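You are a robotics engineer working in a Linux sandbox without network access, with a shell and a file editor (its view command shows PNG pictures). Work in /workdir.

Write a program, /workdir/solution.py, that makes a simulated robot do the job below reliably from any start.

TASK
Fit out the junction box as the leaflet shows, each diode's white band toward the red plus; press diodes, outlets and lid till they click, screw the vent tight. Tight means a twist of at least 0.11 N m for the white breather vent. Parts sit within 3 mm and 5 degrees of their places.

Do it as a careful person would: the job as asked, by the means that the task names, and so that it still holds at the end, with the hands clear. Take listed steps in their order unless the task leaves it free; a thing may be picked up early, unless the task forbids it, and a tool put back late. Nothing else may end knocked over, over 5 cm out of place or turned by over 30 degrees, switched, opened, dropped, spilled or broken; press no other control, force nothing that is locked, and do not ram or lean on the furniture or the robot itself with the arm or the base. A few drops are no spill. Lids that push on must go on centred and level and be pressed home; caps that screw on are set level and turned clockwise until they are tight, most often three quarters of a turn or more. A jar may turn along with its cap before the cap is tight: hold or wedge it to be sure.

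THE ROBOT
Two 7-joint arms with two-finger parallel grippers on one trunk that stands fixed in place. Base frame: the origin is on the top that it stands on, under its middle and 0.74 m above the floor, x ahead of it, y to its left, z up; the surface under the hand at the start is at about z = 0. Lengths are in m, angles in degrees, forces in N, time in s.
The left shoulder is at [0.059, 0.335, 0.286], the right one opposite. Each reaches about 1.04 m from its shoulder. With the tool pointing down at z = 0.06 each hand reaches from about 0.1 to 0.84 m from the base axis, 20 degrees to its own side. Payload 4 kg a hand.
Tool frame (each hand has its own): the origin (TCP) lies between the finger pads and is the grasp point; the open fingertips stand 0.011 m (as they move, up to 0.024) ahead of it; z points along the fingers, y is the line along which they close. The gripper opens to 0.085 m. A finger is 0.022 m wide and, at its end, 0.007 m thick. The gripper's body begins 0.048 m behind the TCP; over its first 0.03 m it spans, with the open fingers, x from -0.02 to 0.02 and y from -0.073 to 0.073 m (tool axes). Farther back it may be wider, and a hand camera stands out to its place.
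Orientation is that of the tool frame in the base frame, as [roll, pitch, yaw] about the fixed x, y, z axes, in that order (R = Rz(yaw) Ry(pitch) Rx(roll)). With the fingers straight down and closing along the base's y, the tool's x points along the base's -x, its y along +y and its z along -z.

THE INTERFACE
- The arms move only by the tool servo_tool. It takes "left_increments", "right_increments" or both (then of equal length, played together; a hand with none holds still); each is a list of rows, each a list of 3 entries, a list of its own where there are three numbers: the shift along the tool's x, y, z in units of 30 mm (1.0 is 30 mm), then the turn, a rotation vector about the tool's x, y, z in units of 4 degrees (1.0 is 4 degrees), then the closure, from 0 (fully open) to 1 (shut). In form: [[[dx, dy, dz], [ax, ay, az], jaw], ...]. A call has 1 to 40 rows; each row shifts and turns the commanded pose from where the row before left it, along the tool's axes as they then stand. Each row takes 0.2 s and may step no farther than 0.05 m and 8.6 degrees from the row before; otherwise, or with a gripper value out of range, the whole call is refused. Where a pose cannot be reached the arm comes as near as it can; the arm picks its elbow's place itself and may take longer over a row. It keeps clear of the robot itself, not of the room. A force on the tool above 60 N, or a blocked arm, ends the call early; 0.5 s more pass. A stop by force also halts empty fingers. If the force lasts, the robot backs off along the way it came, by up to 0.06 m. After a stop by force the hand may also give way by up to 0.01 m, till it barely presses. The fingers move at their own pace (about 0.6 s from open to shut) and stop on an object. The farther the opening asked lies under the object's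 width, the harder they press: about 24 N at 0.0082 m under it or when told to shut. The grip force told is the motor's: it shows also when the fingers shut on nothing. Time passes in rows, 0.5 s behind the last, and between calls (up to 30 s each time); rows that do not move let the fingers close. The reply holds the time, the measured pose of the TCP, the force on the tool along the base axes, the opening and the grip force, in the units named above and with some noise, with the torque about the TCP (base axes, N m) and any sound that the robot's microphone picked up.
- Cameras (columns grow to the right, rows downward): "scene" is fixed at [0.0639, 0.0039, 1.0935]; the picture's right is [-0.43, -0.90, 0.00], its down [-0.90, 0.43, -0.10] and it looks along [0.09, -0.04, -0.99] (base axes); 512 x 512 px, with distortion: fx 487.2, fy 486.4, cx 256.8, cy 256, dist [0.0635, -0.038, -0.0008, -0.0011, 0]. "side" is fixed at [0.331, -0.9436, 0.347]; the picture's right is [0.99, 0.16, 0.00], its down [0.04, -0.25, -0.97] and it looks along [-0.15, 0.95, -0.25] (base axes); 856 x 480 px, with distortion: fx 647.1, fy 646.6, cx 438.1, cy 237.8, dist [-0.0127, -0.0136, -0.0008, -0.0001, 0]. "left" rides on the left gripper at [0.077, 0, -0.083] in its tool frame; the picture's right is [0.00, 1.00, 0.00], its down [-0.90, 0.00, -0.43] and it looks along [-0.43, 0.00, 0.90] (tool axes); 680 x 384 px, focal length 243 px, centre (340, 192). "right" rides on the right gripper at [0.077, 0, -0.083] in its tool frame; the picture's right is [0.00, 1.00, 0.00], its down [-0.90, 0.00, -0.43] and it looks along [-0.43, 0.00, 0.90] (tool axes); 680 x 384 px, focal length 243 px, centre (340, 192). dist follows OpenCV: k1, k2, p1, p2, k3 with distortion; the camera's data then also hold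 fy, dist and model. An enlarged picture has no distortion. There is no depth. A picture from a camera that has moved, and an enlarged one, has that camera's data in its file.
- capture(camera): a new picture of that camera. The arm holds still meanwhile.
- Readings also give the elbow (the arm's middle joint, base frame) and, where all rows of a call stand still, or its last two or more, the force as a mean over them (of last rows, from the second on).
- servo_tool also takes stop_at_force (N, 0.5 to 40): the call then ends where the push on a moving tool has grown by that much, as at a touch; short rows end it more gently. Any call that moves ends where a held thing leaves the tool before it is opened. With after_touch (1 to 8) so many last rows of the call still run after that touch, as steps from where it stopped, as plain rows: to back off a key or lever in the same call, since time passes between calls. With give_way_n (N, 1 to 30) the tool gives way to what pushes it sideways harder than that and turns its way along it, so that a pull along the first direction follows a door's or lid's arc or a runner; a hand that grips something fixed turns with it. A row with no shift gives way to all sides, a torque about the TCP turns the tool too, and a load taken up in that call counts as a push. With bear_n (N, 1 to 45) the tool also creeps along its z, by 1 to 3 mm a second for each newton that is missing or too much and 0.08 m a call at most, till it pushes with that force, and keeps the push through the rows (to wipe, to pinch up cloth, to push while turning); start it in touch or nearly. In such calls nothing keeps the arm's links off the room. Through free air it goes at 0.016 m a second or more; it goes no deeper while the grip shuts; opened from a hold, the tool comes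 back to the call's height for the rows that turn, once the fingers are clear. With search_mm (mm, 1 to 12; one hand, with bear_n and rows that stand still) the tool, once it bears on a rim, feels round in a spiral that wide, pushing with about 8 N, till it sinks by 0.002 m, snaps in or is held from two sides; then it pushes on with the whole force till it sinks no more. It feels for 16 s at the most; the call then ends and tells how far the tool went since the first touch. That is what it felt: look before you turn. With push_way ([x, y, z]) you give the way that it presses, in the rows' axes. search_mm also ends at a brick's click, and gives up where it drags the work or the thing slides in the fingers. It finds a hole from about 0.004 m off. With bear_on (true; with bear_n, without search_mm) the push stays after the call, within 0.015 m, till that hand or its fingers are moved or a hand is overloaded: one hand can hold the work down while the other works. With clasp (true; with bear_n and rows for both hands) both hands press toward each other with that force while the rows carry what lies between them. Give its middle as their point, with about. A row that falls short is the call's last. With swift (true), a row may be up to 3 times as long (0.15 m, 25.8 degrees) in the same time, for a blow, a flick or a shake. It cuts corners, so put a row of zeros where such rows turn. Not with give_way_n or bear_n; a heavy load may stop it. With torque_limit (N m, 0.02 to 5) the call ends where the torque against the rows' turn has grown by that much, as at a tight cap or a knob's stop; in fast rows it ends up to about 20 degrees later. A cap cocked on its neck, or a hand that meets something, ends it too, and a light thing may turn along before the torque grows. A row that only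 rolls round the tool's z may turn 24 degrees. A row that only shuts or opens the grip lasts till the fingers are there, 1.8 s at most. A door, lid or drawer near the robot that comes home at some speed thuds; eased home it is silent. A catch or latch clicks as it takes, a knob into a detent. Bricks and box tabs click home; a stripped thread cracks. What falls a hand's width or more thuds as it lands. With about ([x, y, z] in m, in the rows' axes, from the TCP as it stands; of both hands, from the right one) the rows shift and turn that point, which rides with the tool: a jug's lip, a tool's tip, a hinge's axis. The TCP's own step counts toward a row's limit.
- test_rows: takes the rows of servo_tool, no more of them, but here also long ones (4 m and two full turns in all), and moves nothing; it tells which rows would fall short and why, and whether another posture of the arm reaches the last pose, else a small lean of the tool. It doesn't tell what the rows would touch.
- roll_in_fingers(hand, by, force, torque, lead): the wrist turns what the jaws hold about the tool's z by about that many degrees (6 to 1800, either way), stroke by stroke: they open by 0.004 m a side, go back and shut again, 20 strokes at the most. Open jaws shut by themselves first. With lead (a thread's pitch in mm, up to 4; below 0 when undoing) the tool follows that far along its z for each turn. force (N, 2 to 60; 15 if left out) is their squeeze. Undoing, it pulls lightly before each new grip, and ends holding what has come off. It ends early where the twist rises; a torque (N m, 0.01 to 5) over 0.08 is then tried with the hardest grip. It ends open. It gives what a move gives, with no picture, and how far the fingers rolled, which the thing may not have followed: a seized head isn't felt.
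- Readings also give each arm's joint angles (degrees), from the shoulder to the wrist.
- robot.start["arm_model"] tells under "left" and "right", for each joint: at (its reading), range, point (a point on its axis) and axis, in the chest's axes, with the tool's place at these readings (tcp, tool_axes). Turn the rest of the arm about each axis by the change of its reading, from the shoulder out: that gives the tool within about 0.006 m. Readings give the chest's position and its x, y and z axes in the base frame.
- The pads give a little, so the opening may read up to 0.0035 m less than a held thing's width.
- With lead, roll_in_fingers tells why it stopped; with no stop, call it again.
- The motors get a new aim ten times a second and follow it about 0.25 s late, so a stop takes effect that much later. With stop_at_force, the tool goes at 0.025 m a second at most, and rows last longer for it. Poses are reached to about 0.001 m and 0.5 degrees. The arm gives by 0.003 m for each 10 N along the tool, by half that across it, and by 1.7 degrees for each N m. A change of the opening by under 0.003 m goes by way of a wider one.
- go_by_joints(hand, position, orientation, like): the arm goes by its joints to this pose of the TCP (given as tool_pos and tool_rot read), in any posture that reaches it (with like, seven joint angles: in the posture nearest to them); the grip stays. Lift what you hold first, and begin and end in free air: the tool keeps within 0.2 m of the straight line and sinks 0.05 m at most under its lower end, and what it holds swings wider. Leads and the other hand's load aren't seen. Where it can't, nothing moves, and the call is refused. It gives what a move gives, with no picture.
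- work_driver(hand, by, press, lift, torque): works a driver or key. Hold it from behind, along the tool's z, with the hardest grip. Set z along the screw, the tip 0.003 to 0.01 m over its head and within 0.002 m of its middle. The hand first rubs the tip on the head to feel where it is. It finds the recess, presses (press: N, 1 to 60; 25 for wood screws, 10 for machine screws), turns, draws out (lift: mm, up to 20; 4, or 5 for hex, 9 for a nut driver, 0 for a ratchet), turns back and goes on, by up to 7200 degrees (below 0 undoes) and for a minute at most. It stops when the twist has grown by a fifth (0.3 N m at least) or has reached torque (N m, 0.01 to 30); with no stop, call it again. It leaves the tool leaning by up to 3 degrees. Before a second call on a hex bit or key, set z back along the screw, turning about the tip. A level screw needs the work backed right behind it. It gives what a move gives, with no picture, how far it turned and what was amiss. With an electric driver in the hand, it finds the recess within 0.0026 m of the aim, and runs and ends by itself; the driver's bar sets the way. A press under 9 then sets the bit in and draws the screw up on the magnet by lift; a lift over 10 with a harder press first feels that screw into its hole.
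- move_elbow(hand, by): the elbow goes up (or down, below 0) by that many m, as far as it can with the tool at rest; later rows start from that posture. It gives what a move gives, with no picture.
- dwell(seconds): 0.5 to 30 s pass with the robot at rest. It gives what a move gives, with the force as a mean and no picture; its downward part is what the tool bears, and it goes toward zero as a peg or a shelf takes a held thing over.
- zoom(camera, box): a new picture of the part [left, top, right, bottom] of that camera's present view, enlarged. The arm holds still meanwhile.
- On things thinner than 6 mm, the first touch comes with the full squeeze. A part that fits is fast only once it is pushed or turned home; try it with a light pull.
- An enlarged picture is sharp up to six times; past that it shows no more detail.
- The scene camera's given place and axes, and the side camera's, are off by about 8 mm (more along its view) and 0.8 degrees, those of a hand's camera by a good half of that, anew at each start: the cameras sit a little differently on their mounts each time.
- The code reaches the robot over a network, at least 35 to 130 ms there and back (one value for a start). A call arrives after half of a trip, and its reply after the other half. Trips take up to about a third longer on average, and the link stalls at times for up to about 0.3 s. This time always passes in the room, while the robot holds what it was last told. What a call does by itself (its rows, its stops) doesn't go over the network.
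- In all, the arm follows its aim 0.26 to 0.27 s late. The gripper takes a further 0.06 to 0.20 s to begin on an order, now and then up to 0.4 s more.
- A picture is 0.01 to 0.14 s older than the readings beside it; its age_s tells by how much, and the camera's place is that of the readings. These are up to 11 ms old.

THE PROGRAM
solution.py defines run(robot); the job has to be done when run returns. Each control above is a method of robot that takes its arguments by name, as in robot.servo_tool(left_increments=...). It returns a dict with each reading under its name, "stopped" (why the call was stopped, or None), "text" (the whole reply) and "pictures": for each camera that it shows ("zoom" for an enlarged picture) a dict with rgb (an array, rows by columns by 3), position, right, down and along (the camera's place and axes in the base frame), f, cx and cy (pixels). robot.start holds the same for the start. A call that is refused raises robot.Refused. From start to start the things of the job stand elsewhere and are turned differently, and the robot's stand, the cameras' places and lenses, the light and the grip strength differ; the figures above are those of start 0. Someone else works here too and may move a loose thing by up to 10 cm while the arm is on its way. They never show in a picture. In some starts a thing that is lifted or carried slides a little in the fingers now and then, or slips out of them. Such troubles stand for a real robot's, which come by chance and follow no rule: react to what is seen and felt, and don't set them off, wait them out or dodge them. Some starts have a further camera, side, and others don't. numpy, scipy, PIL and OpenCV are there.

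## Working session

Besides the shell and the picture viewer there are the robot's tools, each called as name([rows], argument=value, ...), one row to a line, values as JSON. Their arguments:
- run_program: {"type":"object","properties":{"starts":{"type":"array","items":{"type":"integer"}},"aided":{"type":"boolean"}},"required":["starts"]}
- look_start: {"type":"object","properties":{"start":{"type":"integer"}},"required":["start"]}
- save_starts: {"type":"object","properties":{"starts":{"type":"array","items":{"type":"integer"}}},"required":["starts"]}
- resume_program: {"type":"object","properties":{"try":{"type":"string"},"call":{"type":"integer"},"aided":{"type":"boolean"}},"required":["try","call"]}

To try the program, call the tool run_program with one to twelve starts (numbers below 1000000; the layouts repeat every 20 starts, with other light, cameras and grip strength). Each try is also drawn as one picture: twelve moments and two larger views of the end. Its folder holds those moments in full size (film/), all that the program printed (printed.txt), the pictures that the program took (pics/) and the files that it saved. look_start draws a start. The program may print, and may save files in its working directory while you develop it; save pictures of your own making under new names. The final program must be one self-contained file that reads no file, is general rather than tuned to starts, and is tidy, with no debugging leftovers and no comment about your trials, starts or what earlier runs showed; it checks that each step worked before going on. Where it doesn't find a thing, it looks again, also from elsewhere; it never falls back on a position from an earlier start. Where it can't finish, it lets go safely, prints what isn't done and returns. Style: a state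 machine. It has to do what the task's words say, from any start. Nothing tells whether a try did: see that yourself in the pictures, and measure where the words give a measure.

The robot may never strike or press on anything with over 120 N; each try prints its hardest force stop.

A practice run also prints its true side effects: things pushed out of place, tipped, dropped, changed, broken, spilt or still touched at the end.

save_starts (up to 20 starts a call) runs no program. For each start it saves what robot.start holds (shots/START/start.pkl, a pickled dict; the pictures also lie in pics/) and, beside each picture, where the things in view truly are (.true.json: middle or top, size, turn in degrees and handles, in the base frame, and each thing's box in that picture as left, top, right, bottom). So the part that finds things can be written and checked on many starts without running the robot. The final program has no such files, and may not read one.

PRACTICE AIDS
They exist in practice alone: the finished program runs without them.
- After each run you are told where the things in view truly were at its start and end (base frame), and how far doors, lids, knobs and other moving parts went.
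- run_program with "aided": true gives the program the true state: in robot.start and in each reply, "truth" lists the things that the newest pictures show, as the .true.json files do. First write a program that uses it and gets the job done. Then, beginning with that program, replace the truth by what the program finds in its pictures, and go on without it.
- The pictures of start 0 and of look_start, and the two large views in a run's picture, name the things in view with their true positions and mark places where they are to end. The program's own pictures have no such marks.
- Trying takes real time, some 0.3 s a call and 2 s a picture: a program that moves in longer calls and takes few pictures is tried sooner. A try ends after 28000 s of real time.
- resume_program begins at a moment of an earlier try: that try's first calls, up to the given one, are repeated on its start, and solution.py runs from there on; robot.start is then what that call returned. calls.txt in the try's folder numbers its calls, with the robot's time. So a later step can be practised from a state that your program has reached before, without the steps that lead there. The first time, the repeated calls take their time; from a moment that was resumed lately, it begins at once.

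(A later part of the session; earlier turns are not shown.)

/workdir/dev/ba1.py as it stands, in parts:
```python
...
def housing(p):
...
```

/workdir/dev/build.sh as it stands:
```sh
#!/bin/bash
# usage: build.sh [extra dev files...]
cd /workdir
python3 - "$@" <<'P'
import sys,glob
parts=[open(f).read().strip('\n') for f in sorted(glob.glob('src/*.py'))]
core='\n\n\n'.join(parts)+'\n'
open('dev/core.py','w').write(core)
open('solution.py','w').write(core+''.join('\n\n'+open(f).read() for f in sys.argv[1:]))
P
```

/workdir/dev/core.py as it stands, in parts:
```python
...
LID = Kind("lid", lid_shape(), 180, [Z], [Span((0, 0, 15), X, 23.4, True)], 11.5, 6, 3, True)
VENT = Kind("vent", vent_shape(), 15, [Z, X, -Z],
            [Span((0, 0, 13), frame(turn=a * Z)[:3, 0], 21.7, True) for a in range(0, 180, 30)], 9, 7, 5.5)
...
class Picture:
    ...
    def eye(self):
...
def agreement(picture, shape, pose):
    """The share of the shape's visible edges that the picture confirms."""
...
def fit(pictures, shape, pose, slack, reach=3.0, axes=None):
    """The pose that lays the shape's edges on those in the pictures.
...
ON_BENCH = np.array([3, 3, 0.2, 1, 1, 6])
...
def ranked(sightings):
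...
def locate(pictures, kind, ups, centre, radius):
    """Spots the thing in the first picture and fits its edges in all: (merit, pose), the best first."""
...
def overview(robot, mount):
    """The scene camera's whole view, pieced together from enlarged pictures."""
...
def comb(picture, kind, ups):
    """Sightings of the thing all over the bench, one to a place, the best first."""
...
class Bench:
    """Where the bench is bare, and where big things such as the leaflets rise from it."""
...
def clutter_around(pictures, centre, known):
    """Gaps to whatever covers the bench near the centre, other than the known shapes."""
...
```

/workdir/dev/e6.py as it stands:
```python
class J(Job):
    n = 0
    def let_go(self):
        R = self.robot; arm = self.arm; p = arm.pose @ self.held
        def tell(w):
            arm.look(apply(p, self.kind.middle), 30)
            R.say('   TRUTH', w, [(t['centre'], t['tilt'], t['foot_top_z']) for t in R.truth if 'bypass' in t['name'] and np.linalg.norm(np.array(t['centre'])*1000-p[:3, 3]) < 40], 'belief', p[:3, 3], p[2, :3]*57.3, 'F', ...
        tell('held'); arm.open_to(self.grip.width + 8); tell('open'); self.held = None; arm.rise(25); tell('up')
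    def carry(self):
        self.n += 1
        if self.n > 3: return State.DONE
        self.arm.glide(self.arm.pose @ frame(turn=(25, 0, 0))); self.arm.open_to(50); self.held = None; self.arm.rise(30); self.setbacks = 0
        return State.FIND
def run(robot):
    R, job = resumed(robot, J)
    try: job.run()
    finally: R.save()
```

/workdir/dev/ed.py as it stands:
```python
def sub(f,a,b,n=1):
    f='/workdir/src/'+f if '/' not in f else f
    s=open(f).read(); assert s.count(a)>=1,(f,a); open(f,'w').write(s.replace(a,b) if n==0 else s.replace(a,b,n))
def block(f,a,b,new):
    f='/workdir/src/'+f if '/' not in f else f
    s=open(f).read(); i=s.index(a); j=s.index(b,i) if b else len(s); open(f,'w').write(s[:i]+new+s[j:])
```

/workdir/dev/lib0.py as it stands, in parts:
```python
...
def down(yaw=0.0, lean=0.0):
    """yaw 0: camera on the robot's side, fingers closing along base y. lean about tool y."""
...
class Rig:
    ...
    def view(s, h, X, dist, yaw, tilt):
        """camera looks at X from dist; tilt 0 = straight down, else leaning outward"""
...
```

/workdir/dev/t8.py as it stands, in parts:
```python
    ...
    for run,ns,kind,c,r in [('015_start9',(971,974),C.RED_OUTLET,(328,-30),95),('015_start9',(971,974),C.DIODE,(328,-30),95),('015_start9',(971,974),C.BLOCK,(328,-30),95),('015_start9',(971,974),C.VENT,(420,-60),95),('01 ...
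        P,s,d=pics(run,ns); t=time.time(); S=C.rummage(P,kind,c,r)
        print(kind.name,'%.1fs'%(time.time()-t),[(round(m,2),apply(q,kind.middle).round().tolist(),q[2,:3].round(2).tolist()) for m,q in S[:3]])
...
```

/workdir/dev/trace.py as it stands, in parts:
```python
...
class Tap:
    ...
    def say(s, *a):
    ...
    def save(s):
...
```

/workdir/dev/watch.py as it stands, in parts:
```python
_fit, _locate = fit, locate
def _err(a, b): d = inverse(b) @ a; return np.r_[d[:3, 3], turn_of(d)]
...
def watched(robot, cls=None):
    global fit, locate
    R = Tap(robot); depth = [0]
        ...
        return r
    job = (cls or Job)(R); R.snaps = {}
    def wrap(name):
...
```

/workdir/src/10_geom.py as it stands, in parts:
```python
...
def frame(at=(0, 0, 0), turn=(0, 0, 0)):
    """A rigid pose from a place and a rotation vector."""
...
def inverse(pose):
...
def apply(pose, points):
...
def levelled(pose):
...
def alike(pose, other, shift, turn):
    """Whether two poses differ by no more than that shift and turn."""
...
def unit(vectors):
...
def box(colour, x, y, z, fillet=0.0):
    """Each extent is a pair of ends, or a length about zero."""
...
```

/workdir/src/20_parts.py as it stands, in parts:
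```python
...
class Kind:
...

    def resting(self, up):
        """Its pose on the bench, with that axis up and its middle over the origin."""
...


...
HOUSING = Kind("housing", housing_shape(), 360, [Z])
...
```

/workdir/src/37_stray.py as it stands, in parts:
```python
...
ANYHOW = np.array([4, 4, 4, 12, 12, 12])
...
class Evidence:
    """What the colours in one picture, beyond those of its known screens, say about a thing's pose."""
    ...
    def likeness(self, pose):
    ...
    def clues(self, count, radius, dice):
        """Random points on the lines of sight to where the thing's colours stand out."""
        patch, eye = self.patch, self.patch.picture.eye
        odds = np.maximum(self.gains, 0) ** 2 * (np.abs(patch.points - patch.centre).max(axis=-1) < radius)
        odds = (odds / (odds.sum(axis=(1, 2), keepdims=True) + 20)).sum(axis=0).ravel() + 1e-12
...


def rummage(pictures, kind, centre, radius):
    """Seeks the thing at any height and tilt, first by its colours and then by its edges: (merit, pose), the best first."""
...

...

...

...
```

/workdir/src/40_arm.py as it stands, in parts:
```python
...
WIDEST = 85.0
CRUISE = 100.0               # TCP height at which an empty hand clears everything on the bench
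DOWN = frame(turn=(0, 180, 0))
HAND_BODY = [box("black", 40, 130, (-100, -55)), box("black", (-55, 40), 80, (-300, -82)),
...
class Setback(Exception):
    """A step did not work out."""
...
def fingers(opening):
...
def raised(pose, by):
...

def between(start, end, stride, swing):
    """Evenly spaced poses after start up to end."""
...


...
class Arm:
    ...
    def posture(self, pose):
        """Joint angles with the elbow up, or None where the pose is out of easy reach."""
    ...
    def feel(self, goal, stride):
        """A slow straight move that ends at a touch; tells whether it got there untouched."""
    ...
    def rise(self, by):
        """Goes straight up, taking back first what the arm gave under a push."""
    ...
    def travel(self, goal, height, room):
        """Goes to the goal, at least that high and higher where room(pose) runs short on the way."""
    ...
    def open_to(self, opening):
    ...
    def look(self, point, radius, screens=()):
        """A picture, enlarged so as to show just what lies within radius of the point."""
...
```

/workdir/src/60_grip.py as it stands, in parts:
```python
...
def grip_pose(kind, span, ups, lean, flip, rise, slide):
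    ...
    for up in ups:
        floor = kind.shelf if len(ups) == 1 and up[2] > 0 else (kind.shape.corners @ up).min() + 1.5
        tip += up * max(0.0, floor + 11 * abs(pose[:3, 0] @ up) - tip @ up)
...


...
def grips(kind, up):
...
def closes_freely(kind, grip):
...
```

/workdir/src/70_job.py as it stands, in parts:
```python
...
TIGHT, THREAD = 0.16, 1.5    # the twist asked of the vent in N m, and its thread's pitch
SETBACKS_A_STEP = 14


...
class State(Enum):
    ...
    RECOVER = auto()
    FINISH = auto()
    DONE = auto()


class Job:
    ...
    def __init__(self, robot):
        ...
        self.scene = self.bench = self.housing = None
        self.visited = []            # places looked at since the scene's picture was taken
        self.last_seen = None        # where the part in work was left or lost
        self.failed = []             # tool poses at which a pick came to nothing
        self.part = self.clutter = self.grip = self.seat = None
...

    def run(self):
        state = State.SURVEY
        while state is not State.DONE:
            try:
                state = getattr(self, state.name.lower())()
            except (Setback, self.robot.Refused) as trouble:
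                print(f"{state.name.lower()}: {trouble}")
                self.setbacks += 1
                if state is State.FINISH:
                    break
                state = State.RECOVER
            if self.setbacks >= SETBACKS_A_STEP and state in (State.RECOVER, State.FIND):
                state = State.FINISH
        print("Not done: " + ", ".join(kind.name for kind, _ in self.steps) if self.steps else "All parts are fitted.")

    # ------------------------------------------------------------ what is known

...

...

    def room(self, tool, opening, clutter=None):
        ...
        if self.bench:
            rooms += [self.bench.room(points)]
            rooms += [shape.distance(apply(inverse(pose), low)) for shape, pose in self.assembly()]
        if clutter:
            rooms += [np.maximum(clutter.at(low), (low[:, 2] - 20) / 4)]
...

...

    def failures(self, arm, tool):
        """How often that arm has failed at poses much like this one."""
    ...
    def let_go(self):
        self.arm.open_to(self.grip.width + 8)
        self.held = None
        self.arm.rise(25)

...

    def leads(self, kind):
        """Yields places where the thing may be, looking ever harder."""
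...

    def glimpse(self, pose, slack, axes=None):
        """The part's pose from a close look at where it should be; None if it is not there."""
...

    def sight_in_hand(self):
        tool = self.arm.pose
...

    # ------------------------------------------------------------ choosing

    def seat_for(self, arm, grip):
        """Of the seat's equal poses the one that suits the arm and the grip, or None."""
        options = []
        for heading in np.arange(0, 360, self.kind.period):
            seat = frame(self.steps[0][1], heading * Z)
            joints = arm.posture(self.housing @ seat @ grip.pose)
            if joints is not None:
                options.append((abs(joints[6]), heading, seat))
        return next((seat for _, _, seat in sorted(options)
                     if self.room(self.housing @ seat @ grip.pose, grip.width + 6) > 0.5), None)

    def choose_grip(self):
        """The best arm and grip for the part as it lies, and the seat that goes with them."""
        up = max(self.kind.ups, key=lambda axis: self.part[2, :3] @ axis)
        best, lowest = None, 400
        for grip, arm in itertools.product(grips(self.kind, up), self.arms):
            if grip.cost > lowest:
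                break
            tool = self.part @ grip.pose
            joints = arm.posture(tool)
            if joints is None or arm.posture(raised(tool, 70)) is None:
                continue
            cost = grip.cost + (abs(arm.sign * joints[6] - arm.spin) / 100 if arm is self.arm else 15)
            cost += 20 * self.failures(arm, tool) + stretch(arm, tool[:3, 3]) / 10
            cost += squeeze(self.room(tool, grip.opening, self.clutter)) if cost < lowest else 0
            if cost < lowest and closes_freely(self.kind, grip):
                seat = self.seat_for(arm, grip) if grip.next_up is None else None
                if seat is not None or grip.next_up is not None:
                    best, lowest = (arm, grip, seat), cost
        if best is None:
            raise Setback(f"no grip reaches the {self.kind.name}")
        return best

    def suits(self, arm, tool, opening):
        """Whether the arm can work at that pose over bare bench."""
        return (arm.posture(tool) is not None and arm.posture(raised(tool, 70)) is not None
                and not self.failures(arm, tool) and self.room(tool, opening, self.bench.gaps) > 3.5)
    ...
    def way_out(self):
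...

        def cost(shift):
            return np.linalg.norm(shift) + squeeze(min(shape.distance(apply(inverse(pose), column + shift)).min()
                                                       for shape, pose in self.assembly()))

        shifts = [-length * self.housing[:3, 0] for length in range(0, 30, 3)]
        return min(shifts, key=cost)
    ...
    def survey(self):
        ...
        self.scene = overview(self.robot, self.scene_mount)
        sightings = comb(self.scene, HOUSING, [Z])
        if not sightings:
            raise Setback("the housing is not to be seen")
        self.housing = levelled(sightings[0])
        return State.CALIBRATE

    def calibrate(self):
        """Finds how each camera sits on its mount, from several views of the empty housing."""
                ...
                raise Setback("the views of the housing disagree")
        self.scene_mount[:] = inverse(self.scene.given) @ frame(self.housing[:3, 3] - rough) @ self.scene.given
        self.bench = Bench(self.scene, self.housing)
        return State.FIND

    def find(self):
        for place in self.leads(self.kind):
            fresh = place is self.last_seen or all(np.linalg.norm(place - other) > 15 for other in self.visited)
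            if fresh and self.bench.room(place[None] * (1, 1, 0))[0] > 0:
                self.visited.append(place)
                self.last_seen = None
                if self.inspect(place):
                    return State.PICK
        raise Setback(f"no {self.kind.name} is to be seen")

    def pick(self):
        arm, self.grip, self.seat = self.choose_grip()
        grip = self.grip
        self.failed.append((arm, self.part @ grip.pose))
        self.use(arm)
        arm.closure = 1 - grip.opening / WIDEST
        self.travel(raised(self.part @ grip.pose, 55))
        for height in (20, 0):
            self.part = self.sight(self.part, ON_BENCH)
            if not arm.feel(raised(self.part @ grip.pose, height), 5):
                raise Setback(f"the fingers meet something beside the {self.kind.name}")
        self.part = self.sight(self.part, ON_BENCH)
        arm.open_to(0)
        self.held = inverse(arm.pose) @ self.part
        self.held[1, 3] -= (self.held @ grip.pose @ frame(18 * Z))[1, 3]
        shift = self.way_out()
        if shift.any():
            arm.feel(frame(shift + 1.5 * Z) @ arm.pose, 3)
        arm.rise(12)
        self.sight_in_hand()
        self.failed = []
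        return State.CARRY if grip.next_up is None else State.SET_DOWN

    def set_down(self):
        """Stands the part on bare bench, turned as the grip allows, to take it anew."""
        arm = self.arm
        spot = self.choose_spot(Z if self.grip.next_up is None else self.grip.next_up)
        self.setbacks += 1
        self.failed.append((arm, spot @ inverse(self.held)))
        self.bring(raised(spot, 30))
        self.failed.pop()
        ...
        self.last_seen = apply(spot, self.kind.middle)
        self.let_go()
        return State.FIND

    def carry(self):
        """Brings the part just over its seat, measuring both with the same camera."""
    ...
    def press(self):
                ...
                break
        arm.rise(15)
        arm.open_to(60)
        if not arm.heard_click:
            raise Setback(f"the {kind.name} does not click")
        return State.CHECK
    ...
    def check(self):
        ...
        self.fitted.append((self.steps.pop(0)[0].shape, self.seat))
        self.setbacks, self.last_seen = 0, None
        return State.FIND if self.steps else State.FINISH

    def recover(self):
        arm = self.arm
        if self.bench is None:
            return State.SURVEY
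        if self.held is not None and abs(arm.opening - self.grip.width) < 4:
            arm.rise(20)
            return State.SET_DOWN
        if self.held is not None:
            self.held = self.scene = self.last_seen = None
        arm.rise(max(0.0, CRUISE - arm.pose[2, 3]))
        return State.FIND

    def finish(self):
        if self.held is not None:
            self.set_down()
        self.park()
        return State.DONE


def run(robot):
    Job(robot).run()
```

```bash
cd /workdir && grep -h "locate" runs/015_*/trace.txt runs/018*/trace.txt | sed -E 's/.*locate ([a-z ]+) \[\(?([0-9.]*).*/\1 \2/' | sort | awk '{k=$1; v=$NF; a[k]=a[k]" "v} END{for(k in a) print k": "a[k]}'; python3 - <<'P'
import glob,re,numpy as np
for f in sorted(glob.glob('/workdir/runs/01[1-8]*/trace.txt')):
    st=None;first=False
    for l in open(f):
        if l.startswith('=='): st=l.split()[1]; first=True
        elif l.startswith('   fit') and st in('CARRY','SET_DOWN') and first:
            first=False; v=np.array(eval(re.search(r'\[.*\]',l).group()))
            if np.linalg.norm(v[:3])>0.4 or np.linalg.norm(v[3:])>1.2: print(f.split('/')[-2],st,l.strip())
P
cat dev/show.py dev/u.py | head -60
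```

```text
terminal:  block block 0.07 0.13 0.17 0.43 0.55 0.59 0.6 0.6 0.63 0.63 0.65 0.65 0.67 0.69 0.69 0.69 0.7 0.7 0.7 0.71 0.71 0.71 0.72 0.72 0.72 0.73 0.73 0.74 0.74 0.74 0.75 0.75 0.76 0.76 0.76 0.77 0.77 0.78 0.8 0.8 0.81 0.81 0.81 0.81 0.83 0.84 0.84 0.84 0.84 0.85 0.86
red:  outlet 0.37 0.39 0.39 0.39 0.39 0.39 0.4 0.75 0.76 0.77 0.8 0.81 0.82 0.83 0.84
lid:  lid lid lid lid lid lid lid lid lid 0.19 0.24 0.24 0.25 0.27 0.28 0.3 0.3 0.3 0.3 0.3 0.31 0.32 0.32 0.33 0.34 0.83 0.85 0.87 0.87 0.88 0.89
diode:  diode diode diode diode diode 0.11 0.29 0.59 0.64 0.66 0.72 0.72 0.72 0.72 0.73 0.73 0.74 0.74 0.74 0.74 0.75 0.75 0.75 0.75 0.76 0.76 0.76 0.76 0.76 0.76 0.76 0.77 0.77 0.77 0.77 0.77 0.77 0.77 0.77 0.77 0.78 0.78 0.78 0.78 0.79 0.79 0.79 0.8 0.8 0.8 0.8 0.81 0.82 0.82 0.82 0.82 0.82 0.82 0.83 0.84 0.85 0.85 0.85 0.87 0.87 0.87 0.87 0.87 0.87 0.87 0.88 0.88 0.89 0.89 0.89 0.9 0.9 0.9
vent:  0.77 0.88 0.9
blue:  0.71 0.75 0.75 0.75 0.76 0.77 0.77 0.8 0.8
014_start12 CARRY fit diode [-0.08, 0.44, -0.16, 2.28, -0.03, 0.1] 0.87
014_start12 CARRY fit diode [0.13, 0.55, -0.07, 1.96, -0.44, -0.06] 0.89
015_start0 CARRY fit diode [0.07, 0.39, 0.02, 2.06, -0.2, -0.56] 0.84
015_start0 CARRY fit diode [-0.02, -0.38, 0.07, -1.22, -0.02, 0.05] 0.89
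015_start0 CARRY fit diode [-0.09, 0.25, 0.0, 1.52, 0.17, -0.08] 0.81
015_start0 CARRY fit red outlet [0.15, -0.41, -0.57, 0.0, 1.37, -0.65] 0.76
015_start16 CARRY fit diode [0.02, 0.65, -0.02, 2.7, 0.05, -0.25] 0.87
015_start2 CARRY fit diode [0.11, 0.4, -0.0, 0.9, -0.37, -0.15] 0.88
015_start2 SET_DOWN fit blue outlet [0.27, 0.15, 1.43, -0.1, -4.28, 0.3] 0.62
015_start4 CARRY fit diode [0.09, 0.47, -0.05, 2.27, -0.08, -0.37] 0.9
015_start4 CARRY fit diode [-0.03, -0.47, 0.18, -1.58, -0.2, -0.51] 0.94
015_start4 CARRY fit red outlet [0.34, -0.07, 0.22, -0.03, -0.67, 0.03] 0.83
015_start5 CARRY fit diode [0.03, 0.66, 0.0, 3.0, -0.2, -0.17] 0.84
015_start5 CARRY fit red outlet [-0.31, -0.63, -0.73, -0.23, 2.69, -1.06] 0.65
015_start5 SET_DOWN fit blue outlet [1.12, -0.3, 3.56, -0.21, -9.5, -0.48] 0.69
015_start7 CARRY fit diode [-0.03, -0.57, 0.21, -1.99, 0.11, -0.05] 0.96
015_start7 CARRY fit diode [0.14, 0.71, -0.09, 2.78, -0.6, -0.26] 0.84
015_start7 CARRY fit diode [0.09, 0.48, -0.01, 1.8, -0.48, -0.25] 0.84
015_start7 CARRY fit red outlet [0.02, -0.54, 0.13, -0.38, -0.29, -0.79] 0.72
015_start8 CARRY fit terminal block [-0.06, -0.76, -0.24, 0.16, 0.16, 0.13] 0.96
015_start8 CARRY fit diode [-0.03, 0.5, 0.01, 1.87, 0.14, -0.06] 0.86
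015_start9 CARRY fit diode [0.14, 0.4, -0.09, 2.08, -1.0, -1.79] 0.94
015_start9 SET_DOWN fit diode [0.17, -0.81, 0.16, 0.49, 0.28, -0.28] 0.92
015_start9 CARRY fit diode [0.11, 0.68, -0.06, 2.33, -0.33, -0.07] 0.87
018_start18 SET_DOWN fit diode [-0.18, 0.08, -0.25, 0.05, 1.32, 0.06] 0.87
018_start18 SET_DOWN fit diode [-0.21, 0.12, 0.4, 3.04, 0.04, 1.0] 0.76
import sys
from t1 import *
KN={k.name:k for k in K.values()}
def shown(d,crop=True):
    p=pic(d)
    if 'camera' in d: p.given=d['camera']; p.mount=np.eye(4)
    im=draw(p,[(KN[n].shape,q) for n,q in d.get('fits',[]) if n in KN]); return im[:,110:570] if crop else im
if __name__=='__main__':
    L=load(f'../runs/{sys.argv[1]}/log.pkl'); R=[tuple(map(int,a.split('-'))) for a in sys.argv[2:]]
    D=[d for d in L if d['cam']!='scene' and any(r[0]<=d['n']<=r[-1] for r in R)][:12]
    mosaic([cv2.resize(shown(d),None,fx=.83,fy=.83,interpolation=cv2.INTER_AREA) for d in D],4,'../view/a.png',labels=[f"{d['n']} {d['tag']}" for d in D])
import pickle,cv2,sys,numpy as np
from mos import mosaic
np.set_printoptions(precision=3,suppress=True,linewidth=160)
def load(p):
    L=pickle.load(open(p,'rb'))
    for d in L: d['rgb']=cv2.imdecode(d['rgb'],1)[:,:,::-1].copy()
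    return L
def proj(d,X):
    v=(X-d['position'])@np.array([d['right'],d['down'],d['along']]).T
    return v[...,:2]/v[...,2:]*d['f']+[d['cx'],d['cy']]
def rect(img,pr,O,U,V,ur,vr,s,grid=5):
    u=np.arange(ur[0],ur[1],1/s); v=np.arange(vr[0],vr[1],1/s)
    X=np.array(O)+(u[None,:,None]*np.array(U)+v[:,None,None]*np.array(V))/1000
    m=pr(X).astype(np.float32)
    o=cv2.remap(img[:,:,::-1],m[...,0],m[...,1],cv2.INTER_CUBIC).copy()
    o=(255*(o/255.)**0.7).astype(np.uint8)
    g=o.copy()
    for a in range(-200,200,grid):
        x=int(round((a-ur[0])*s)); y=int(round((a-vr[0])*s))
        cv2.line(g,(x,0),(x,9999),(0,255,0)); cv2.line(g,(0,y),(9999,y),(0,255,0))
    o=cv2.addWeighted(o,.8,g,.2,0)
    for a in range(-200,200,grid):
        x=int(round((a-ur[0])*s)); y=int(round((a-vr[0])*s))
        cv2.putText(o,str(a),(x+1,10),0,.35,(0,255,255)); cv2.putText(o,str(a),(0,y-1),0,.35,(0,255,255))
    return o
def draw(pic,items,screens=(),scale=1,gamma=.75):
    import core as C
    im=(255*(pic.rgb[:,:,::-1]/255)**gamma).astype(np.uint8)
    im=cv2.resize(im,None,fx=scale,fy=scale,interpolation=cv2.INTER_CUBIC)
    for shape,pose in items:
        P,T,W=shape.outline(C.apply(C.inverse(pose),pic.eye)); X=C.apply(pose,P)
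        k=pic.shows(X)
        for (u,v),w in zip((pic.project(X[k])+.5)*scale-.5,W[k]):
            if 0<=u<im.shape[1]-1 and 0<=v<im.shape[0]-1: im[int(round(v)),int(round(u))]=(0,255,0) if w==1 else (255,0,255)
    return im
def toolpose(d):
    import core as C
    r=d['read']; h=d['cam']
    return C.frame(1000*np.array(r[h+'_tool_pos']),C.Rotation.from_euler('xyz',r[h+'_tool_rot'],degrees=True).as_rotvec(degrees=True))
def pic(d,mount=None):
    import core as C
    if mount is None: mount=d.get('mount',np.eye(4))
    if d['cam']=='scene': return C.Picture(d,mount)
    return C.Picture(d,mount,[(C.Shape(C.fingers(1000*d['read'][d['cam']+'_gripper_width']),50),toolpose(d))])
```

```bash
cd /workdir/dev && cat > /tmp/e.py <<'P'
from ed import *
# ---- rummage
sub('37_stray.py','(np.abs(patch.points - patch.centre).max(axis=-1) < radius)','(np.linalg.norm(patch.points - patch.centre, axis=-1) < radius)')
block('37_stray.py','def rummage(',None,'''def best_guesses(gain, places, kind, dice):
    """Distinct poses that gain most, bred from poses with random turns at those places."""
    def poses_of(states):
        poses = np.tile(np.eye(4), (len(states), 1, 1))
        poses[:, :3, :3], poses[:, :3, 3] = Rotation.from_quat(states[:, 3:]).as_matrix(), states[:, :3]
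        return poses @ frame(-kind.middle)

    states = np.c_[places, unit(dice.normal(size=(len(places), 4)))]
    for scale, count in zip(np.geomspace(1, 0.08, 28), np.geomspace(400, 50, 28).astype(int)):
        states = states[np.argsort(-gain(poses_of(states)))[:count]]
        jolts = dice.normal(size=(count, 12, 7)) * np.linspace(0, scale, 12)[:, None]
        brood = states[:, None] + jolts * np.repeat((0.2 * kind.radius + 3, 0.3), (3, 4))
        states = brood[np.arange(count), gain(poses_of(brood.reshape(-1, 7))).reshape(count, -1).argmax(axis=1)]
    guesses = []
    for merit, guess in ranked(zip(gain(poses_of(states)), poses_of(states))):
        if merit > 0.01 and not any(alike(guess, other, 3, 12) for other in guesses):
            guesses.append(guess)
    return guesses[:14]


def rummage(pictures, kind, centre, radius, known):
    """Seeks the thing at any height and tilt among the known shapes: (merit, pose), the best first."""
    dice = np.random.default_rng(0)
    views = [Evidence(picture, kind, centre, radius + kind.radius + 15) for picture in pictures]

    def gain(poses):
        return np.mean([view.gain(poses) for view in views], axis=0)

    def sighting(pose):
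        for reach in (2 + kind.radius / 16, 1.5):
            pose = fit(pictures, kind.shape, pose, ANYHOW, reach)
        merit = np.mean([view.likeness(pose) * agreement(view.patch.picture, kind.shape, pose) for view in views])
        edges = apply(pose, kind.shape.points)
        afloat = min(edges[:, 2].min(), distance_to(known, edges).min())
        sunk = np.mean(distance_to(known, apply(pose, views[0].points)) < -1)
        return merit * (gain(pose[None])[0] > 0) * np.interp(afloat, (1, 5), (1, 0.8)) * (1 - sunk), pose

    sightings = ranked(map(sighting, best_guesses(gain, views[0].clues(6000, radius, dice), kind, dice)))
    pivot = frame(kind.spans[0].centre)
    for _, best in sightings[:1]:    # the colours may leave open which side is up
        turned = np.array([best @ pivot @ frame(turn=angle * axis) @ inverse(pivot)
                           for axis in (X, Y, Z) for angle in (90, 180, 270)])
        sightings += map(sighting, turned[gain(turned) > gain(best[None]) / 2])
    return ranked(sightings)
''')
open('/workdir/src/10_geom.py','a').write('''

def distance_to(things, points):
    """How far points are outside all these shapes, each given with its pose."""
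    return np.min([shape.distance(apply(inverse(pose), points)) for shape, pose in things], axis=0)
''')
sub('20_parts.py','''    def resting(self, up):''','''    def twins(self, pose):
        """The poses in which it is the same as in this one."""
        return [pose @ frame(turn=heading * Z) for heading in np.arange(0, 360, self.period)]

    def resting(self, up):''')
J='70_job.py'
sub(J,'''            rooms += [self.bench.room(points)]
            rooms += [shape.distance(apply(inverse(pose), low)) for shape, pose in self.assembly()]
''','''            rooms += [self.bench.room(points), distance_to(self.assembly(), low)]
''')
sub(J,'''        self.last_seen = None        # where the part in work was left or lost
''','''        self.last_seen = None        # where the part in work was seen or left
        self.suspects = []           # places near which it may have fallen
        self.clicked = False         # whether it has clicked in its seat
''')
block(J,'    def run(self):','    # ------------------------------------------------------------ what is known','''    def run(self):
        state = State.SURVEY
        while state is not State.DONE:
            try:
                state = getattr(self, state.name.lower())()
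            except (Setback, self.robot.Refused) as trouble:
                print(f"{state.name.lower()}: {trouble}")
                self.setbacks += 1
                state = AFTER_TROUBLE.get(state, State.RECOVER)
            if self.setbacks >= SETBACKS_A_STEP and state in (State.RECOVER, State.FIND):
                state = State.GIVE_UP
        print("Not done: " + ", ".join(kind.name for kind, _ in self.steps) if self.steps else "All parts are fitted.")

''')
sub(J,'''    FINISH = auto()
    DONE = auto()
''','''    GIVE_UP = auto()
    FINISH = auto()
    DONE = auto()


AFTER_TROUBLE = {State.GIVE_UP: State.FINISH, State.FINISH: State.DONE}
''')
sub(J,'''    def failures(self, arm, tool):''','''    def lies_flat(self):
        """Whether the part lies squarely on the bench."""
        return self.upward()[0] > 0.99 and apply(self.part, self.kind.shape.corners)[:, 2].min() < 1.5

    def lies_in_seat(self):
        """Whether the part has found the way into its seat, if not all the way down."""
        seat = self.housing @ frame(self.steps[0][1])
        seat = raised(seat, np.clip(self.part[2, 3] - seat[2, 3], 0, min(self.kind.inside, 5)))
        return any(alike(seat, pose, 1.5, 8) for pose in self.kind.twins(self.part))

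    def upward(self):
        """How nearly one of the part's steady sides is up, that side, and the twin pose for which it is."""
        return max(((pose[2, :3] @ up, up, pose) for pose in self.kind.twins(self.part) for up in self.kind.ups),
                   key=lambda option: round(option[0], 6))

    def holding(self):
        """Whether the fingers, told to shut on a part, still have something between them."""
        if self.held is not None:
            self.arm.open_to(0)
        return self.held is not None and self.arm.opening > 2

    def failures(self, arm, tool):''')
sub(J,'''        self.arm.open_to(self.grip.width + 8)
        self.held = None
''','''        self.arm.open_to(max(self.grip.width, self.arm.opening) + 8)
        self.last_seen = apply(self.arm.pose @ self.held, self.kind.middle)
        self.held = None
''')
block(J,'    def leads(self, kind):','    def glimpse(','''    def views(self, place, radius):
        """Pictures of all within radius of the place, from two sides."""
        known = self.assembly() if self.bench else []
        return [self.arm.look(place, radius + 27, known) for _ in self.visit(place, radius)]

    def scan(self, kind, place):
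        """Places where the thing may be, from a wide look around this one; the highest first."""
        pictures = self.views(place, 105)
        sightings = locate(pictures, kind, kind.ups, place, 95)[:3] if pictures else []
        if pictures and self.bench:
            sightings += rummage(pictures, kind, place, 90, self.assembly())[:1]
        places = [apply(pose, kind.middle) for merit, pose in sightings if merit > 0.25]
        return sorted(places, key=lambda found: -round(found[2] / 5))

    def leads(self):
        """Yields places where the part may be, looking ever harder."""
        kind = self.kind
        while self.suspects:
            places = self.scan(kind, self.suspects[0])
            del self.suspects[0]
            yield from places
        if self.last_seen is not None:
            yield self.last_seen
        for afresh in (False, True):
            if afresh:
                self.park()
                self.scene, self.visited = overview(self.robot, self.scene_mount), []
                self.bench = Bench(self.scene, self.housing)
            for pose in comb(self.scene, kind, kind.ups if afresh else [Z]) if self.scene else []:
                place = apply(pose, kind.middle)
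                if all(np.linalg.norm(place - other) > 15 for other in self.visited):
                    yield place
        for place in [self.housing[:3, 3], *SEARCH_GRID]:
            yield from self.scan(kind, place)

    def inspect(self, place):
        """Looks closely at a place; tells whether the part in work lies there."""
        kind = self.kind
        pictures = self.views(place, kind.radius + 18)
        sightings = locate(pictures, kind, kind.ups, place, 30) if pictures else []
        if pictures and not any(merit > 0.6 for merit, _ in sightings):
            anyhow = rummage(pictures, kind, place, kind.radius + 15, self.assembly())
            sightings = ranked(sightings + [(0.9 * merit, pose) for merit, pose in anyhow])
        if not sightings or sightings[0][0] < 0.4:
            return False
        self.part = sightings[0][1]
        self.last_seen = apply(self.part, kind.middle)
        self.clutter = clutter_around(pictures, self.last_seen, self.assembly() + [(kind.shape, self.part)])
        return True

''')
block(J,'    def sight_in_hand(','    # ------------------------------------------------------------ choosing','''    def sight_in_hand(self, shift, turn):
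        """Measures the part in the fingers anew, and that it has moved there by no more than this."""
        if abs(self.arm.opening - self.grip.width) > 4:
            raise Setback(f"the fingers do not hold the {self.kind.name}")
        tool, pads = self.arm.pose, inverse(self.held) @ PADS
        self.held = inverse(tool) @ self.sight(tool @ self.held, IN_HAND, tool @ PADS)
        if not alike(PADS, self.held @ pads, shift, turn):
            raise Setback(f"the {self.kind.name} has slid in the fingers")

''')
block(J,'    def seat_for(','    def suits(','''    def seat_for(self, arm, grip):
        """Of the seat's twin poses the one that suits the arm and the grip, or None."""
        options = []
        for seat in self.kind.twins(frame(self.steps[0][1])):
            joints = arm.posture(self.housing @ seat @ grip.pose)
            if joints is not None:
                options.append((-abs(joints[6]), seat))
        return next((seat for _, seat in ranked(options)
                     if self.room(self.housing @ seat @ grip.pose, grip.width + 6) > 0.5), None)

    def choose_grip(self):
        """The best arm and grip for the part as it lies, and the seat that goes with them."""
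        _, up, self.part = self.upward()
        ways = grips(self.kind, up)
        if not self.lies_flat():
            ways = [grip for grip in ways if (grip.next_up is None) == self.lies_in_seat()]
        best, lowest = None, 400
        for grip, arm in itertools.product(ways, self.arms):
            if grip.cost > lowest:
                break
            tool = self.part @ grip.pose
            joints = arm.posture(tool)
            if joints is None or arm.posture(backed_off(tool, 70)) is None:
                continue
            cost = grip.cost + (abs(arm.sign * joints[6] - arm.spin) / 100 if arm is self.arm else 15)
            cost += 20 * self.failures(arm, tool) + stretch(arm, tool[:3, 3]) / 10
            cost += squeeze(self.room(tool, grip.opening, self.clutter)) if cost < lowest else 0
            if cost < lowest and closes_freely(self.kind, grip):
                seat = self.seat_for(arm, grip) if grip.next_up is None else None
                if seat is not None or grip.next_up is not None:
                    best, lowest = (arm, grip, seat), cost
        if best is None:
            raise Setback(f"no grip reaches the {self.kind.name}")
        return best

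''')
block(J,'        def cost(shift):','        shifts = [','''        def cost(shift):
            return np.linalg.norm(shift) + squeeze(distance_to(self.assembly(), column + shift).min())

''')
sub(J,'''        sightings = comb(self.scene, HOUSING, [Z])
        if not sightings:
            raise Setback("the housing is not to be seen")
        self.housing = levelled(sightings[0])
        return State.CALIBRATE
''','''        self.sighted = [pose[:3, 3] for pose in comb(self.scene, HOUSING, [Z])[:1]]
        for place in itertools.chain(self.sighted, (p for cell in SEARCH_GRID for p in self.scan(HOUSING, cell))):
            self.housing = frame(place * (1, 1, 0))
            return State.CALIBRATE
        self.setbacks += SETBACKS_A_STEP // 2
        raise Setback("the housing is not to be seen")
''')
sub(J,'''        self.scene_mount[:] = inverse(self.scene.given) @ frame(self.housing[:3, 3] - rough) @ self.scene.given
''','''        for place in self.sighted:
            self.scene_mount[:] = inverse(self.scene.given) @ frame(self.housing[:3, 3] - place) @ self.scene.given
''')
sub(J,'''        self.visited = []  ''','''        self.sighted = []            # where the scene's camera, uncorrected, has the housing, if it has it
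        self.visited = []  ''')
block(J,'    def find(self):','    def carry(self):','''    def find(self):
        for place in self.leads():
            if self.bench.room(place[None] * (1, 1, 0))[0] > 0:
                found = self.inspect(place)
                self.visited.append(place)
                if found:
                    return State.PICK
        self.setbacks += SETBACKS_A_STEP // 2
        raise Setback(f"no {self.kind.name} is to be seen")

    def pick(self):
        arm, self.grip, self.seat = self.choose_grip()
        grip = self.grip
        self.failed.append((arm, self.part @ grip.pose))
        self.use(arm)
        arm.closure = 1 - grip.opening / WIDEST
        self.travel(backed_off(self.part @ grip.pose, 55))
        for distance in (20, 0):
            self.part = self.sight(self.part, ON_BENCH)
            if not arm.feel(backed_off(self.part @ grip.pose, distance), 5):
                raise Setback(f"the fingers meet something beside the {self.kind.name}")
        self.part = self.sight(self.part, ON_BENCH)
        arm.open_to(0)
        self.held = inverse(arm.pose) @ self.part
        self.held[1, 3] -= (self.held @ grip.pose @ PADS)[1, 3]
        if abs(arm.opening - grip.width) > 4:
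            self.let_go()
            raise Setback(f"the fingers do not close on the {self.kind.name} as they should")
        if self.lies_in_seat():
            return State.INSERT
        shift = self.way_out()
        if shift.any() and self.lies_flat():
            arm.feel(frame(shift + 1.5 * Z) @ arm.pose, 3)
        arm.rise(12)
        self.sight_in_hand(4, 12)
        self.failed, self.clicked = [], False
        return State.CARRY if grip.next_up is None else State.SET_DOWN

    def set_down(self):
        """Stands the part on bare bench, turned as the grip allows, to take it anew."""
        arm = self.arm
        spot = self.choose_spot(Z if self.grip.next_up is None else self.grip.next_up)
        self.setbacks += 1
        self.failed.append((arm, spot @ inverse(self.held)))
        self.bring(raised(spot, 30))
        self.failed.pop()
        seen = self.glimpse(arm.pose @ self.held, IN_HAND, arm.pose @ PADS)
        if seen is not None:
            self.held = inverse(arm.pose) @ seen
        if arm.feel(raised(spot @ inverse(self.held), 4), 5):
            arm.feel(raised(spot @ inverse(self.held), -4), 1)
        self.let_go()
        return State.FIND

''')
sub(J,'''        self.sight_in_hand()
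        picture''','''        self.sight_in_hand(1.2, 5)
        picture''')
sub(J,'''        self.let_go()
        return State.PRESS if kind.clicks and not arm.heard_click else State.CHECK
''','''        self.let_go()
        self.clicked |= arm.heard_click
        return State.PRESS if kind.clicks and not self.clicked else State.CHECK
''')
sub(J,'''        arm.rise(15)
        arm.open_to(60)
        if not arm.heard_click:
''','''        self.clicked = arm.heard_click or arm.pose[2, 3] - top[2, 3] < 0.5
        arm.rise(15)
        arm.open_to(60)
        if not self.clicked:
''')
sub(J,'''        self.setbacks, self.last_seen = 0, None
''','''        self.setbacks, self.last_seen, self.clicked, self.failed = 0, None, False, []
''')
block(J,'    def recover(self):','def run(robot)','''    def recover(self):
        """Backs off, and sets down what is still held; a part that is gone is first sought in the box."""
        arm = self.arm
        if self.bench is None:
            return State.SURVEY
        if self.held is not None and np.linalg.norm((arm.pose - self.housing)[:2, 3]) < 200:
            self.suspects = [apply(self.housing, 20 * Z)]
        if self.holding():
            arm.rise(20)
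            return State.SET_DOWN
        if self.held is not None:
            self.held = self.scene = self.last_seen = None
        arm.rise(max(0.0, CRUISE - arm.pose[2, 3]))
        return State.FIND

    def give_up(self):
        if self.holding():
            self.set_down()
        return State.FINISH

    def finish(self):
        """Lowers what may still be held till it touches, and takes the hand away."""
        if self.holding():
            self.arm.feel(raised(self.arm.pose, -self.arm.pose[2, 3]), 5)
            self.let_go()
        self.arm.rise(max(0.0, CRUISE - self.arm.pose[2, 3]))
        self.park()
        return State.DONE


''')
sub(J,'''SETBACKS_A_STEP = 14
''','''SETBACKS_A_STEP = 20
SEARCH_GRID = np.array(list(itertools.product((330, 180, 480, 30), (0, -160, 160, -320, 320, -480, 480), [0.0])))
''')
sub('40_arm.py','''def between(''','''def backed_off(tool, by):
    """The tool drawn up as steeply as it can be without coming nearer to what is between the fingers."""
    return frame(by * unit(Z - tool[2, 1] * tool[:3, 1])) @ tool


def between(''')
sub('40_arm.py','''DOWN = frame''','''PADS = frame(18 * Z)         # where the fingers hold a part
DOWN = frame''')
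sub('60_grip.py','.min() + 1.5','.min() + 2.2')
P
PYTHONPATH=/workdir/dev python3 /tmp/e.py && ./build.sh && python3 -c "import core" && grep -h -A12 "== PRESS" ../runs/015_*/trace.txt | grep -E "PRESS|bear_n" | sed -E "s/, .push_way.: \[[^]]*\]//; s/ M \[.*w / w /; s/(left|right)_mean force: \[[^]]*\]( \| )?//" | cut -c1-150 | head -70
```

```text
== PRESS diode call 210 cpu 53
 #214 294.3  r {'bear_n': 22} [385.2, -54.0, 55.6] F [-4.9, -4.4, 22.9] w 0.0 13.9 right_mean force: [-4.78, -3.84, 20.36]
== PRESS diode call 246 cpu 58
 #250 344.1  r {'bear_n': 22} [383.4, -80.1, 55.6] F [-5.4, -3.5, 23.6] w 0.1 14.1 right_mean force: [-4.31, -3.51, 20.41]
== PRESS diode call 280 cpu 64
 #284 392.6  r {'bear_n': 22} [384.6, -105.9, 55.7] F [-3.9, -2.6, 21.5] w 0.0 13.9 right_mean force: [-4.18, -2.85, 20.4]
== PRESS red outlet call 315 cpu 68
 #319 445.6  r {'bear_n': 22} [330.2, -40.6, 59.2] F [-3.4, -4.1, 21.9] w 0.0 13.8 right_mean force: [-2.98, -3.71, 20.01]
== PRESS blue outlet call 350 cpu 72
 #354 505.2  l {'bear_n': 22} [329.0, -119.8, 59.3] F [-3.7, 5.3, 22.4] w 0.2 14.0 right_mean force: [0.07, 0.06, -0.14]
== PRESS lid call 384 cpu 76
 #388 553.8  r {'bear_n': 22} [378.5, -79.3, 77.0] F [-4.4, -3.5, 23.1] w 0.1 14.3 right_mean force: [-4.43, -3.49, 20.44]
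== PRESS diode call 189 cpu 42
 #193 296.8  l {'bear_n': 22} [333.1, -106.0, 55.6] F [-1.4, 5.3, 21.9] w 0.0 30.1 right_mean force: [0.1, 0.06, 0.19]
== PRESS diode call 226 cpu 47
 #230 348.0  l {'bear_n': 22} [333.4, -130.1, 55.7] F [-3.5, 7.4, 22.4] w 0.0 29.7 right_mean force: [-0.02, 0.05, -0.04]
== PRESS diode call 260 cpu 52
 #264 396.0  l {'bear_n': 22} [334.3, -156.2, 55.7] F [-5.6, 6.9, 23.9] w 0.0 30.2 right_mean force: [-0.03, -0.15, 0.18]
== PRESS red outlet call 293 cpu 57
 #297 443.5  l {'bear_n': 22} [279.9, -92.3, 59.3] F [-1.9, 4.2, 21.6] w 0.0 30.0 right_mean force: [-0.28, 0.11, -0.1]
== PRESS blue outlet call 328 cpu 61
 #332 494.6  l {'bear_n': 22} [280.5, -169.0, 59.3] F [-3.8, 7.1, 22.2] w 0.0 30.3 right_mean force: [0.05, -0.11, 0.25]
== PRESS lid call 364 cpu 64
 #368 546.9  r {'bear_n': 22} [327.8, -131.8, 77.0] F [-2.0, -3.4, 22.4] w 0.0 30.0 right_mean force: [-2.18, -2.91, 20.59]
== PRESS diode call 181 cpu 42
 #185 254.2  r {'bear_n': 22} [383.5, -153.0, 55.9] F [-4.3, -2.7, 22.5] w 0.0 14.1 right_mean force: [-3.91, -2.43, 20.6]
== PRESS diode call 217 cpu 47
 #221 303.3  r {'bear_n': 22} [383.8, -180.0, 55.8] F [-3.2, -1.5, 23.3] w 0.0 13.7 right_mean force: [-4.07, -2.17, 20.44]
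== PRESS diode call 180 cpu 42
 #184 266.4  l {'bear_n': 22} [384.3, -56.2, 55.6] F [-4.6, 5.1, 21.6] w 0.0 17.0 right_mean force: [0.16, -0.12, -0.03]
== PRESS diode call 215 cpu 46
 #219 316.2  l {'bear_n': 22} [383.8, -80.8, 55.7] F [-2.9, 5.4, 21.8] w 0.0 17.4 right_mean force: [0.04, 0.05, 0.07]
== PRESS diode call 250 cpu 52
 #254 368.3  l {'bear_n': 22} [384.5, -108.3, 55.7] F [-3.8, 6.6, 22.7] w 0.0 17.1 right_mean force: [-0.04, -0.26, -0.02]
== PRESS red outlet call 285 cpu 56
 #289 426.6  r {'bear_n': 22} [329.7, -40.6, 59.2] F [-3.9, -3.9, 23.5] w 0.0 16.6 right_mean force: [-3.46, -3.98, 20.46]
== PRESS blue outlet call 353 cpu 62
 #357 525.7  l {'bear_n': 22} [330.3, -119.9, 59.3] F [-4.0, 5.3, 20.5] w 0.3 17.2 right_mean force: [0.1, 0.07, 0.1]
== PRESS lid call 390 cpu 66
 #394 577.8  r {'bear_n': 22} [377.3, -79.0, 77.1] F [-5.8, -4.1, 22.8] w 0.1 17.0 right_mean force: [-4.48, -3.48, 20.5]
== PRESS diode call 200 cpu 44
 #204 287.5  r {'bear_n': 22} [384.4, -53.6, 55.7] F [-4.7, -3.2, 22.3] w 0.0 15.3 right_mean force: [-4.31, -3.81, 20.1]
== PRESS diode call 233 cpu 48
 #237 334.2  r {'bear_n': 22} [385.8, -79.8, 55.7] F [-3.8, -3.8, 23.5] w 0.0 15.4 right_mean force: [-3.5, -3.26, 19.12] | heard: snap
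== PRESS diode call 269 cpu 54
 #273 384.8  r {'bear_n': 22} [383.3, -106.1, 55.7] F [-4.9, -3.6, 23.8] w 0.1 15.1 right_mean force: [-4.29, -3.3, 20.45]
== PRESS red outlet call 304 cpu 58
 #308 442.0  l {'bear_n': 22} [331.5, -41.0, 59.3] F [-2.1, 3.9, 20.0] w 0.0 15.4 right_mean force: [0.07, -0.02, -0.2]
== PRESS blue outlet call 337 cpu 62
 #341 489.9  l {'bear_n': 22} [330.2, -120.8, 59.1] F [-3.1, 8.3, 23.0] w 0.0 15.3 right_mean force: [-0.1, 0.11, 0.05]
== PRESS lid call 374 cpu 66
 #378 543.1  r {'bear_n': 22} [377.6, -80.5, 75.8] F [-5.3, -3.5, 22.6] w 0.4 15.3 right_mean force: [-4.39, -3.67, 20.24] | heard: snap
== PRESS diode call 209 cpu 56
 #213 301.6  r {'bear_n': 22} [384.6, -54.2, 55.8] F [-4.8, -3.1, 23.9] w 0.0 30.2 right_mean force: [-4.57, -2.97, 20.41]
== PRESS diode call 244 cpu 61
 #248 352.5  r {'bear_n': 22} [385.2, -80.4, 55.7] F [-5.5, -3.4, 25.0] w 0.0 29.8 right_mean force: [-4.22, -3.15, 20.43]
== PRESS diode call 280 cpu 66
 #284 404.5  r {'bear_n': 22} [383.8, -105.6, 55.7] F [-3.7, -3.1, 20.7] w 0.0 29.5 right_mean force: [-4.29, -3.03, 20.15]
== PRESS red outlet call 317 cpu 70
 #321 457.1  r {'bear_n': 22} [329.4, -40.5, 59.2] F [-4.0, -4.1, 21.1] w 0.2 30.2 right_mean force: [-3.38, -3.67, 20.1]
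== PRESS blue outlet call 398 cpu 78
 #402 569.8  l {'bear_n': 22} [329.6, -119.6, 59.2] F [-2.7, 6.2, 20.0] w 0.0 29.7 right_mean force: [0.04, 0.01, 0.09]
== PRESS lid call 431 cpu 81
 #435 614.2  l {'bear_n': 22} [377.8, -79.6, 77.2] F [-5.2, 6.6, 22.6] w 0.2 30.5 right_mean force: [-0.03, 0.12, -0.02]
== PRESS diode call 178 cpu 43
 #182 254.4  r {'bear_n': 22} [385.7, -53.7, 55.7] F [-5.8, -4.1, 22.1] w 0.0 33.0 right_mean force: [-4.29, -3.63, 19.88]
== PRESS diode call 213 cpu 48
 #217 305.2  r {'bear_n': 22} [385.1, -80.0, 55.8] F [-1.6, -4.3, 20.8] w 0.2 33.1 right_mean force: [-3.13, -3.64, 19.94]
== PRESS diode call 247 cpu 53
 #251 347.5  r {'bear_n': 22} [383.5, -105.9, 55.7] F [-2.5, -2.3, 20.7] w 0.0 32.7 right_mean force: [-3.03, -2.91, 18.31] | heard: snap
```

```bash
cd /workdir/dev && cat > /tmp/e.py <<'P'
from ed import *
J='70_job.py'
block(J,'        for place in itertools.chain(self.sighted','    def calibrate(','''        scanned = (place for cell in SEARCH_GRID for place in self.scan(HOUSING, cell))
        place = next(itertools.chain(self.sighted, scanned), None)
        if place is None:
            self.setbacks += SETBACKS_A_STEP // 2
            raise Setback("the housing is not to be seen")
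        self.housing = frame(place * (1, 1, 0))
        return State.CALIBRATE

''')
block(J,'    def lies_in_seat(','    def upward(','''    def stays_in_seat(self):
        """Whether the part lies in the way into its seat, and is not to be taken out again."""
        seat = self.housing @ frame(self.steps[0][1])
        seat = raised(seat, np.clip(self.part[2, 3] - seat[2, 3], 0, min(self.kind.inside, 5)))
        return ((self.clicked or self.kind is VENT or len(self.failed) < 2)
                and any(alike(seat, pose, 1.5, 9) for pose in self.kind.twins(self.part)))

''')
sub(J,'== self.lies_in_seat()]','== self.stays_in_seat()]')
sub(J,'''        grip = self.grip
        self.failed.append''','''        grip, stays = self.grip, self.stays_in_seat()
        self.failed.append''')
sub(J,'if self.lies_in_seat():','if stays:')
W='/workdir/dev/watch.py'
sub(W,'_fit, _locate = fit, locate','_fit, _locate, _rummage = fit, locate, rummage')
sub(W,'global fit, locate','global fit, locate, rummage')
sub(W,'''    job = (cls or Job)(R)''','''    def rummage(pictures, kind, *a, **k):
        depth[0] += 1; r = _rummage(pictures, kind, *a, **k); depth[0] -= 1
        R.say('   rummage #%d' % R.n, kind.name, round(a[1]), [(round(float(m), 2), apply(p, kind.middle).round().tolist(), p[2, :3].round(2).tolist()) for m, p in r[:2]])
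        for d, p in zip(R.log[-len(pictures):], pictures):
            d['camera'] = p.camera; d['place'] = a[0]; d['rum'] = (kind.name, a[0], a[1], r[:1])
            if r: d['fits'] = [(kind.name, r[0][1])]
        return r
    job = (cls or Job)(R)''')
open('/workdir/dev/e7.py','w').write('''class J(Job):
    dropped = set()
    def carry(self):
        k = len(self.steps)
        if k in self.dropped or k in (10, 6): return Job.carry(self)
        self.dropped.add(k)
        arm, kind, R = self.arm, self.kind, self.robot
        dice = np.random.default_rng(int(abs(self.housing[0, 3]*1000)) + k)
        at = np.r_[dice.uniform(-55, 45), dice.uniform(-65, 65), 0]
        seat = self.seat.copy(); seat[:3, 3] = at + (0, 0, 62 if kind is VENT else 46)
        if kind is LID: seat[:2, 3] *= 0.7
        self.bring(self.housing @ seat @ frame(turn=(0, 0, dice.uniform(-35, 35))))
        arm.open_to(85); arm.rise(20); arm.open_to(0)
        R.say('   DROPPED at', at)
        raise Setback('dropped on purpose')
def run(robot):
    R, job = watched(robot, J)
    try: job.run()
    finally: R.save(); _pk.dump(R.snaps, open('snaps.pkl', 'wb'))
''')
P
PYTHONPATH=/workdir/dev python3 /tmp/e.py && ./build.sh dev/trace.py dev/watch.py dev/e7.py && sed -i 's/C.rummage(P,kind,c,r)/C.rummage(P,kind,c,r,P[0].screens[1:])/' t8.py && OMP_NUM_THREADS=1 python3 t8.py
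```

```text
red outlet 10.6s [(np.float64(0.52), [276.0, 10.0, 41.0], [0.78, -0.37, -0.51]), (np.float64(0.52), [276.0, 10.0, 41.0], [0.78, -0.37, -0.51]), (np.float64(0.47), [275.0, 9.0, 41.0], [0.71, -0.27, -0.65])]
diode 6.6s []
terminal block 11.1s [(np.float64(0.32), [315.0, -54.0, 23.0], [0.54, -0.6, -0.59]), (np.float64(0.3), [312.0, -56.0, 23.0], [0.34, -0.55, -0.76]), (np.float64(0.3), [312.0, -56.0, 23.0], [0.34, -0.55, -0.76])]
vent 8.8s [(np.float64(0.7), [446.0, -87.0, 10.0], [-0.02, -0.03, 1.0]), (np.float64(0.7), [446.0, -88.0, 10.0], [-0.01, 0.03, 1.0]), (np.float64(0.69), [446.0, -87.0, 10.0], [-0.04, -0.0, 1.0])]
diode 9.3s [(np.float64(0.67), [295.0, -205.0, 8.0], [-1.0, -0.01, -0.01]), (np.float64(0.66), [291.0, -200.0, 8.0], [1.0, -0.01, 0.01]), (np.float64(0.66), [291.0, -200.0, 8.0], [1.0, -0.01, 0.01])]
diode 7.5s [(np.float64(0.75), [515.0, 86.0, 10.0], [0.03, 0.02, 1.0]), (np.float64(0.48), [517.0, 90.0, 11.0], [0.99, 0.02, 0.17]), (np.float64(0.46), [515.0, 86.0, 17.0], [-0.03, 0.02, -1.0])]
```

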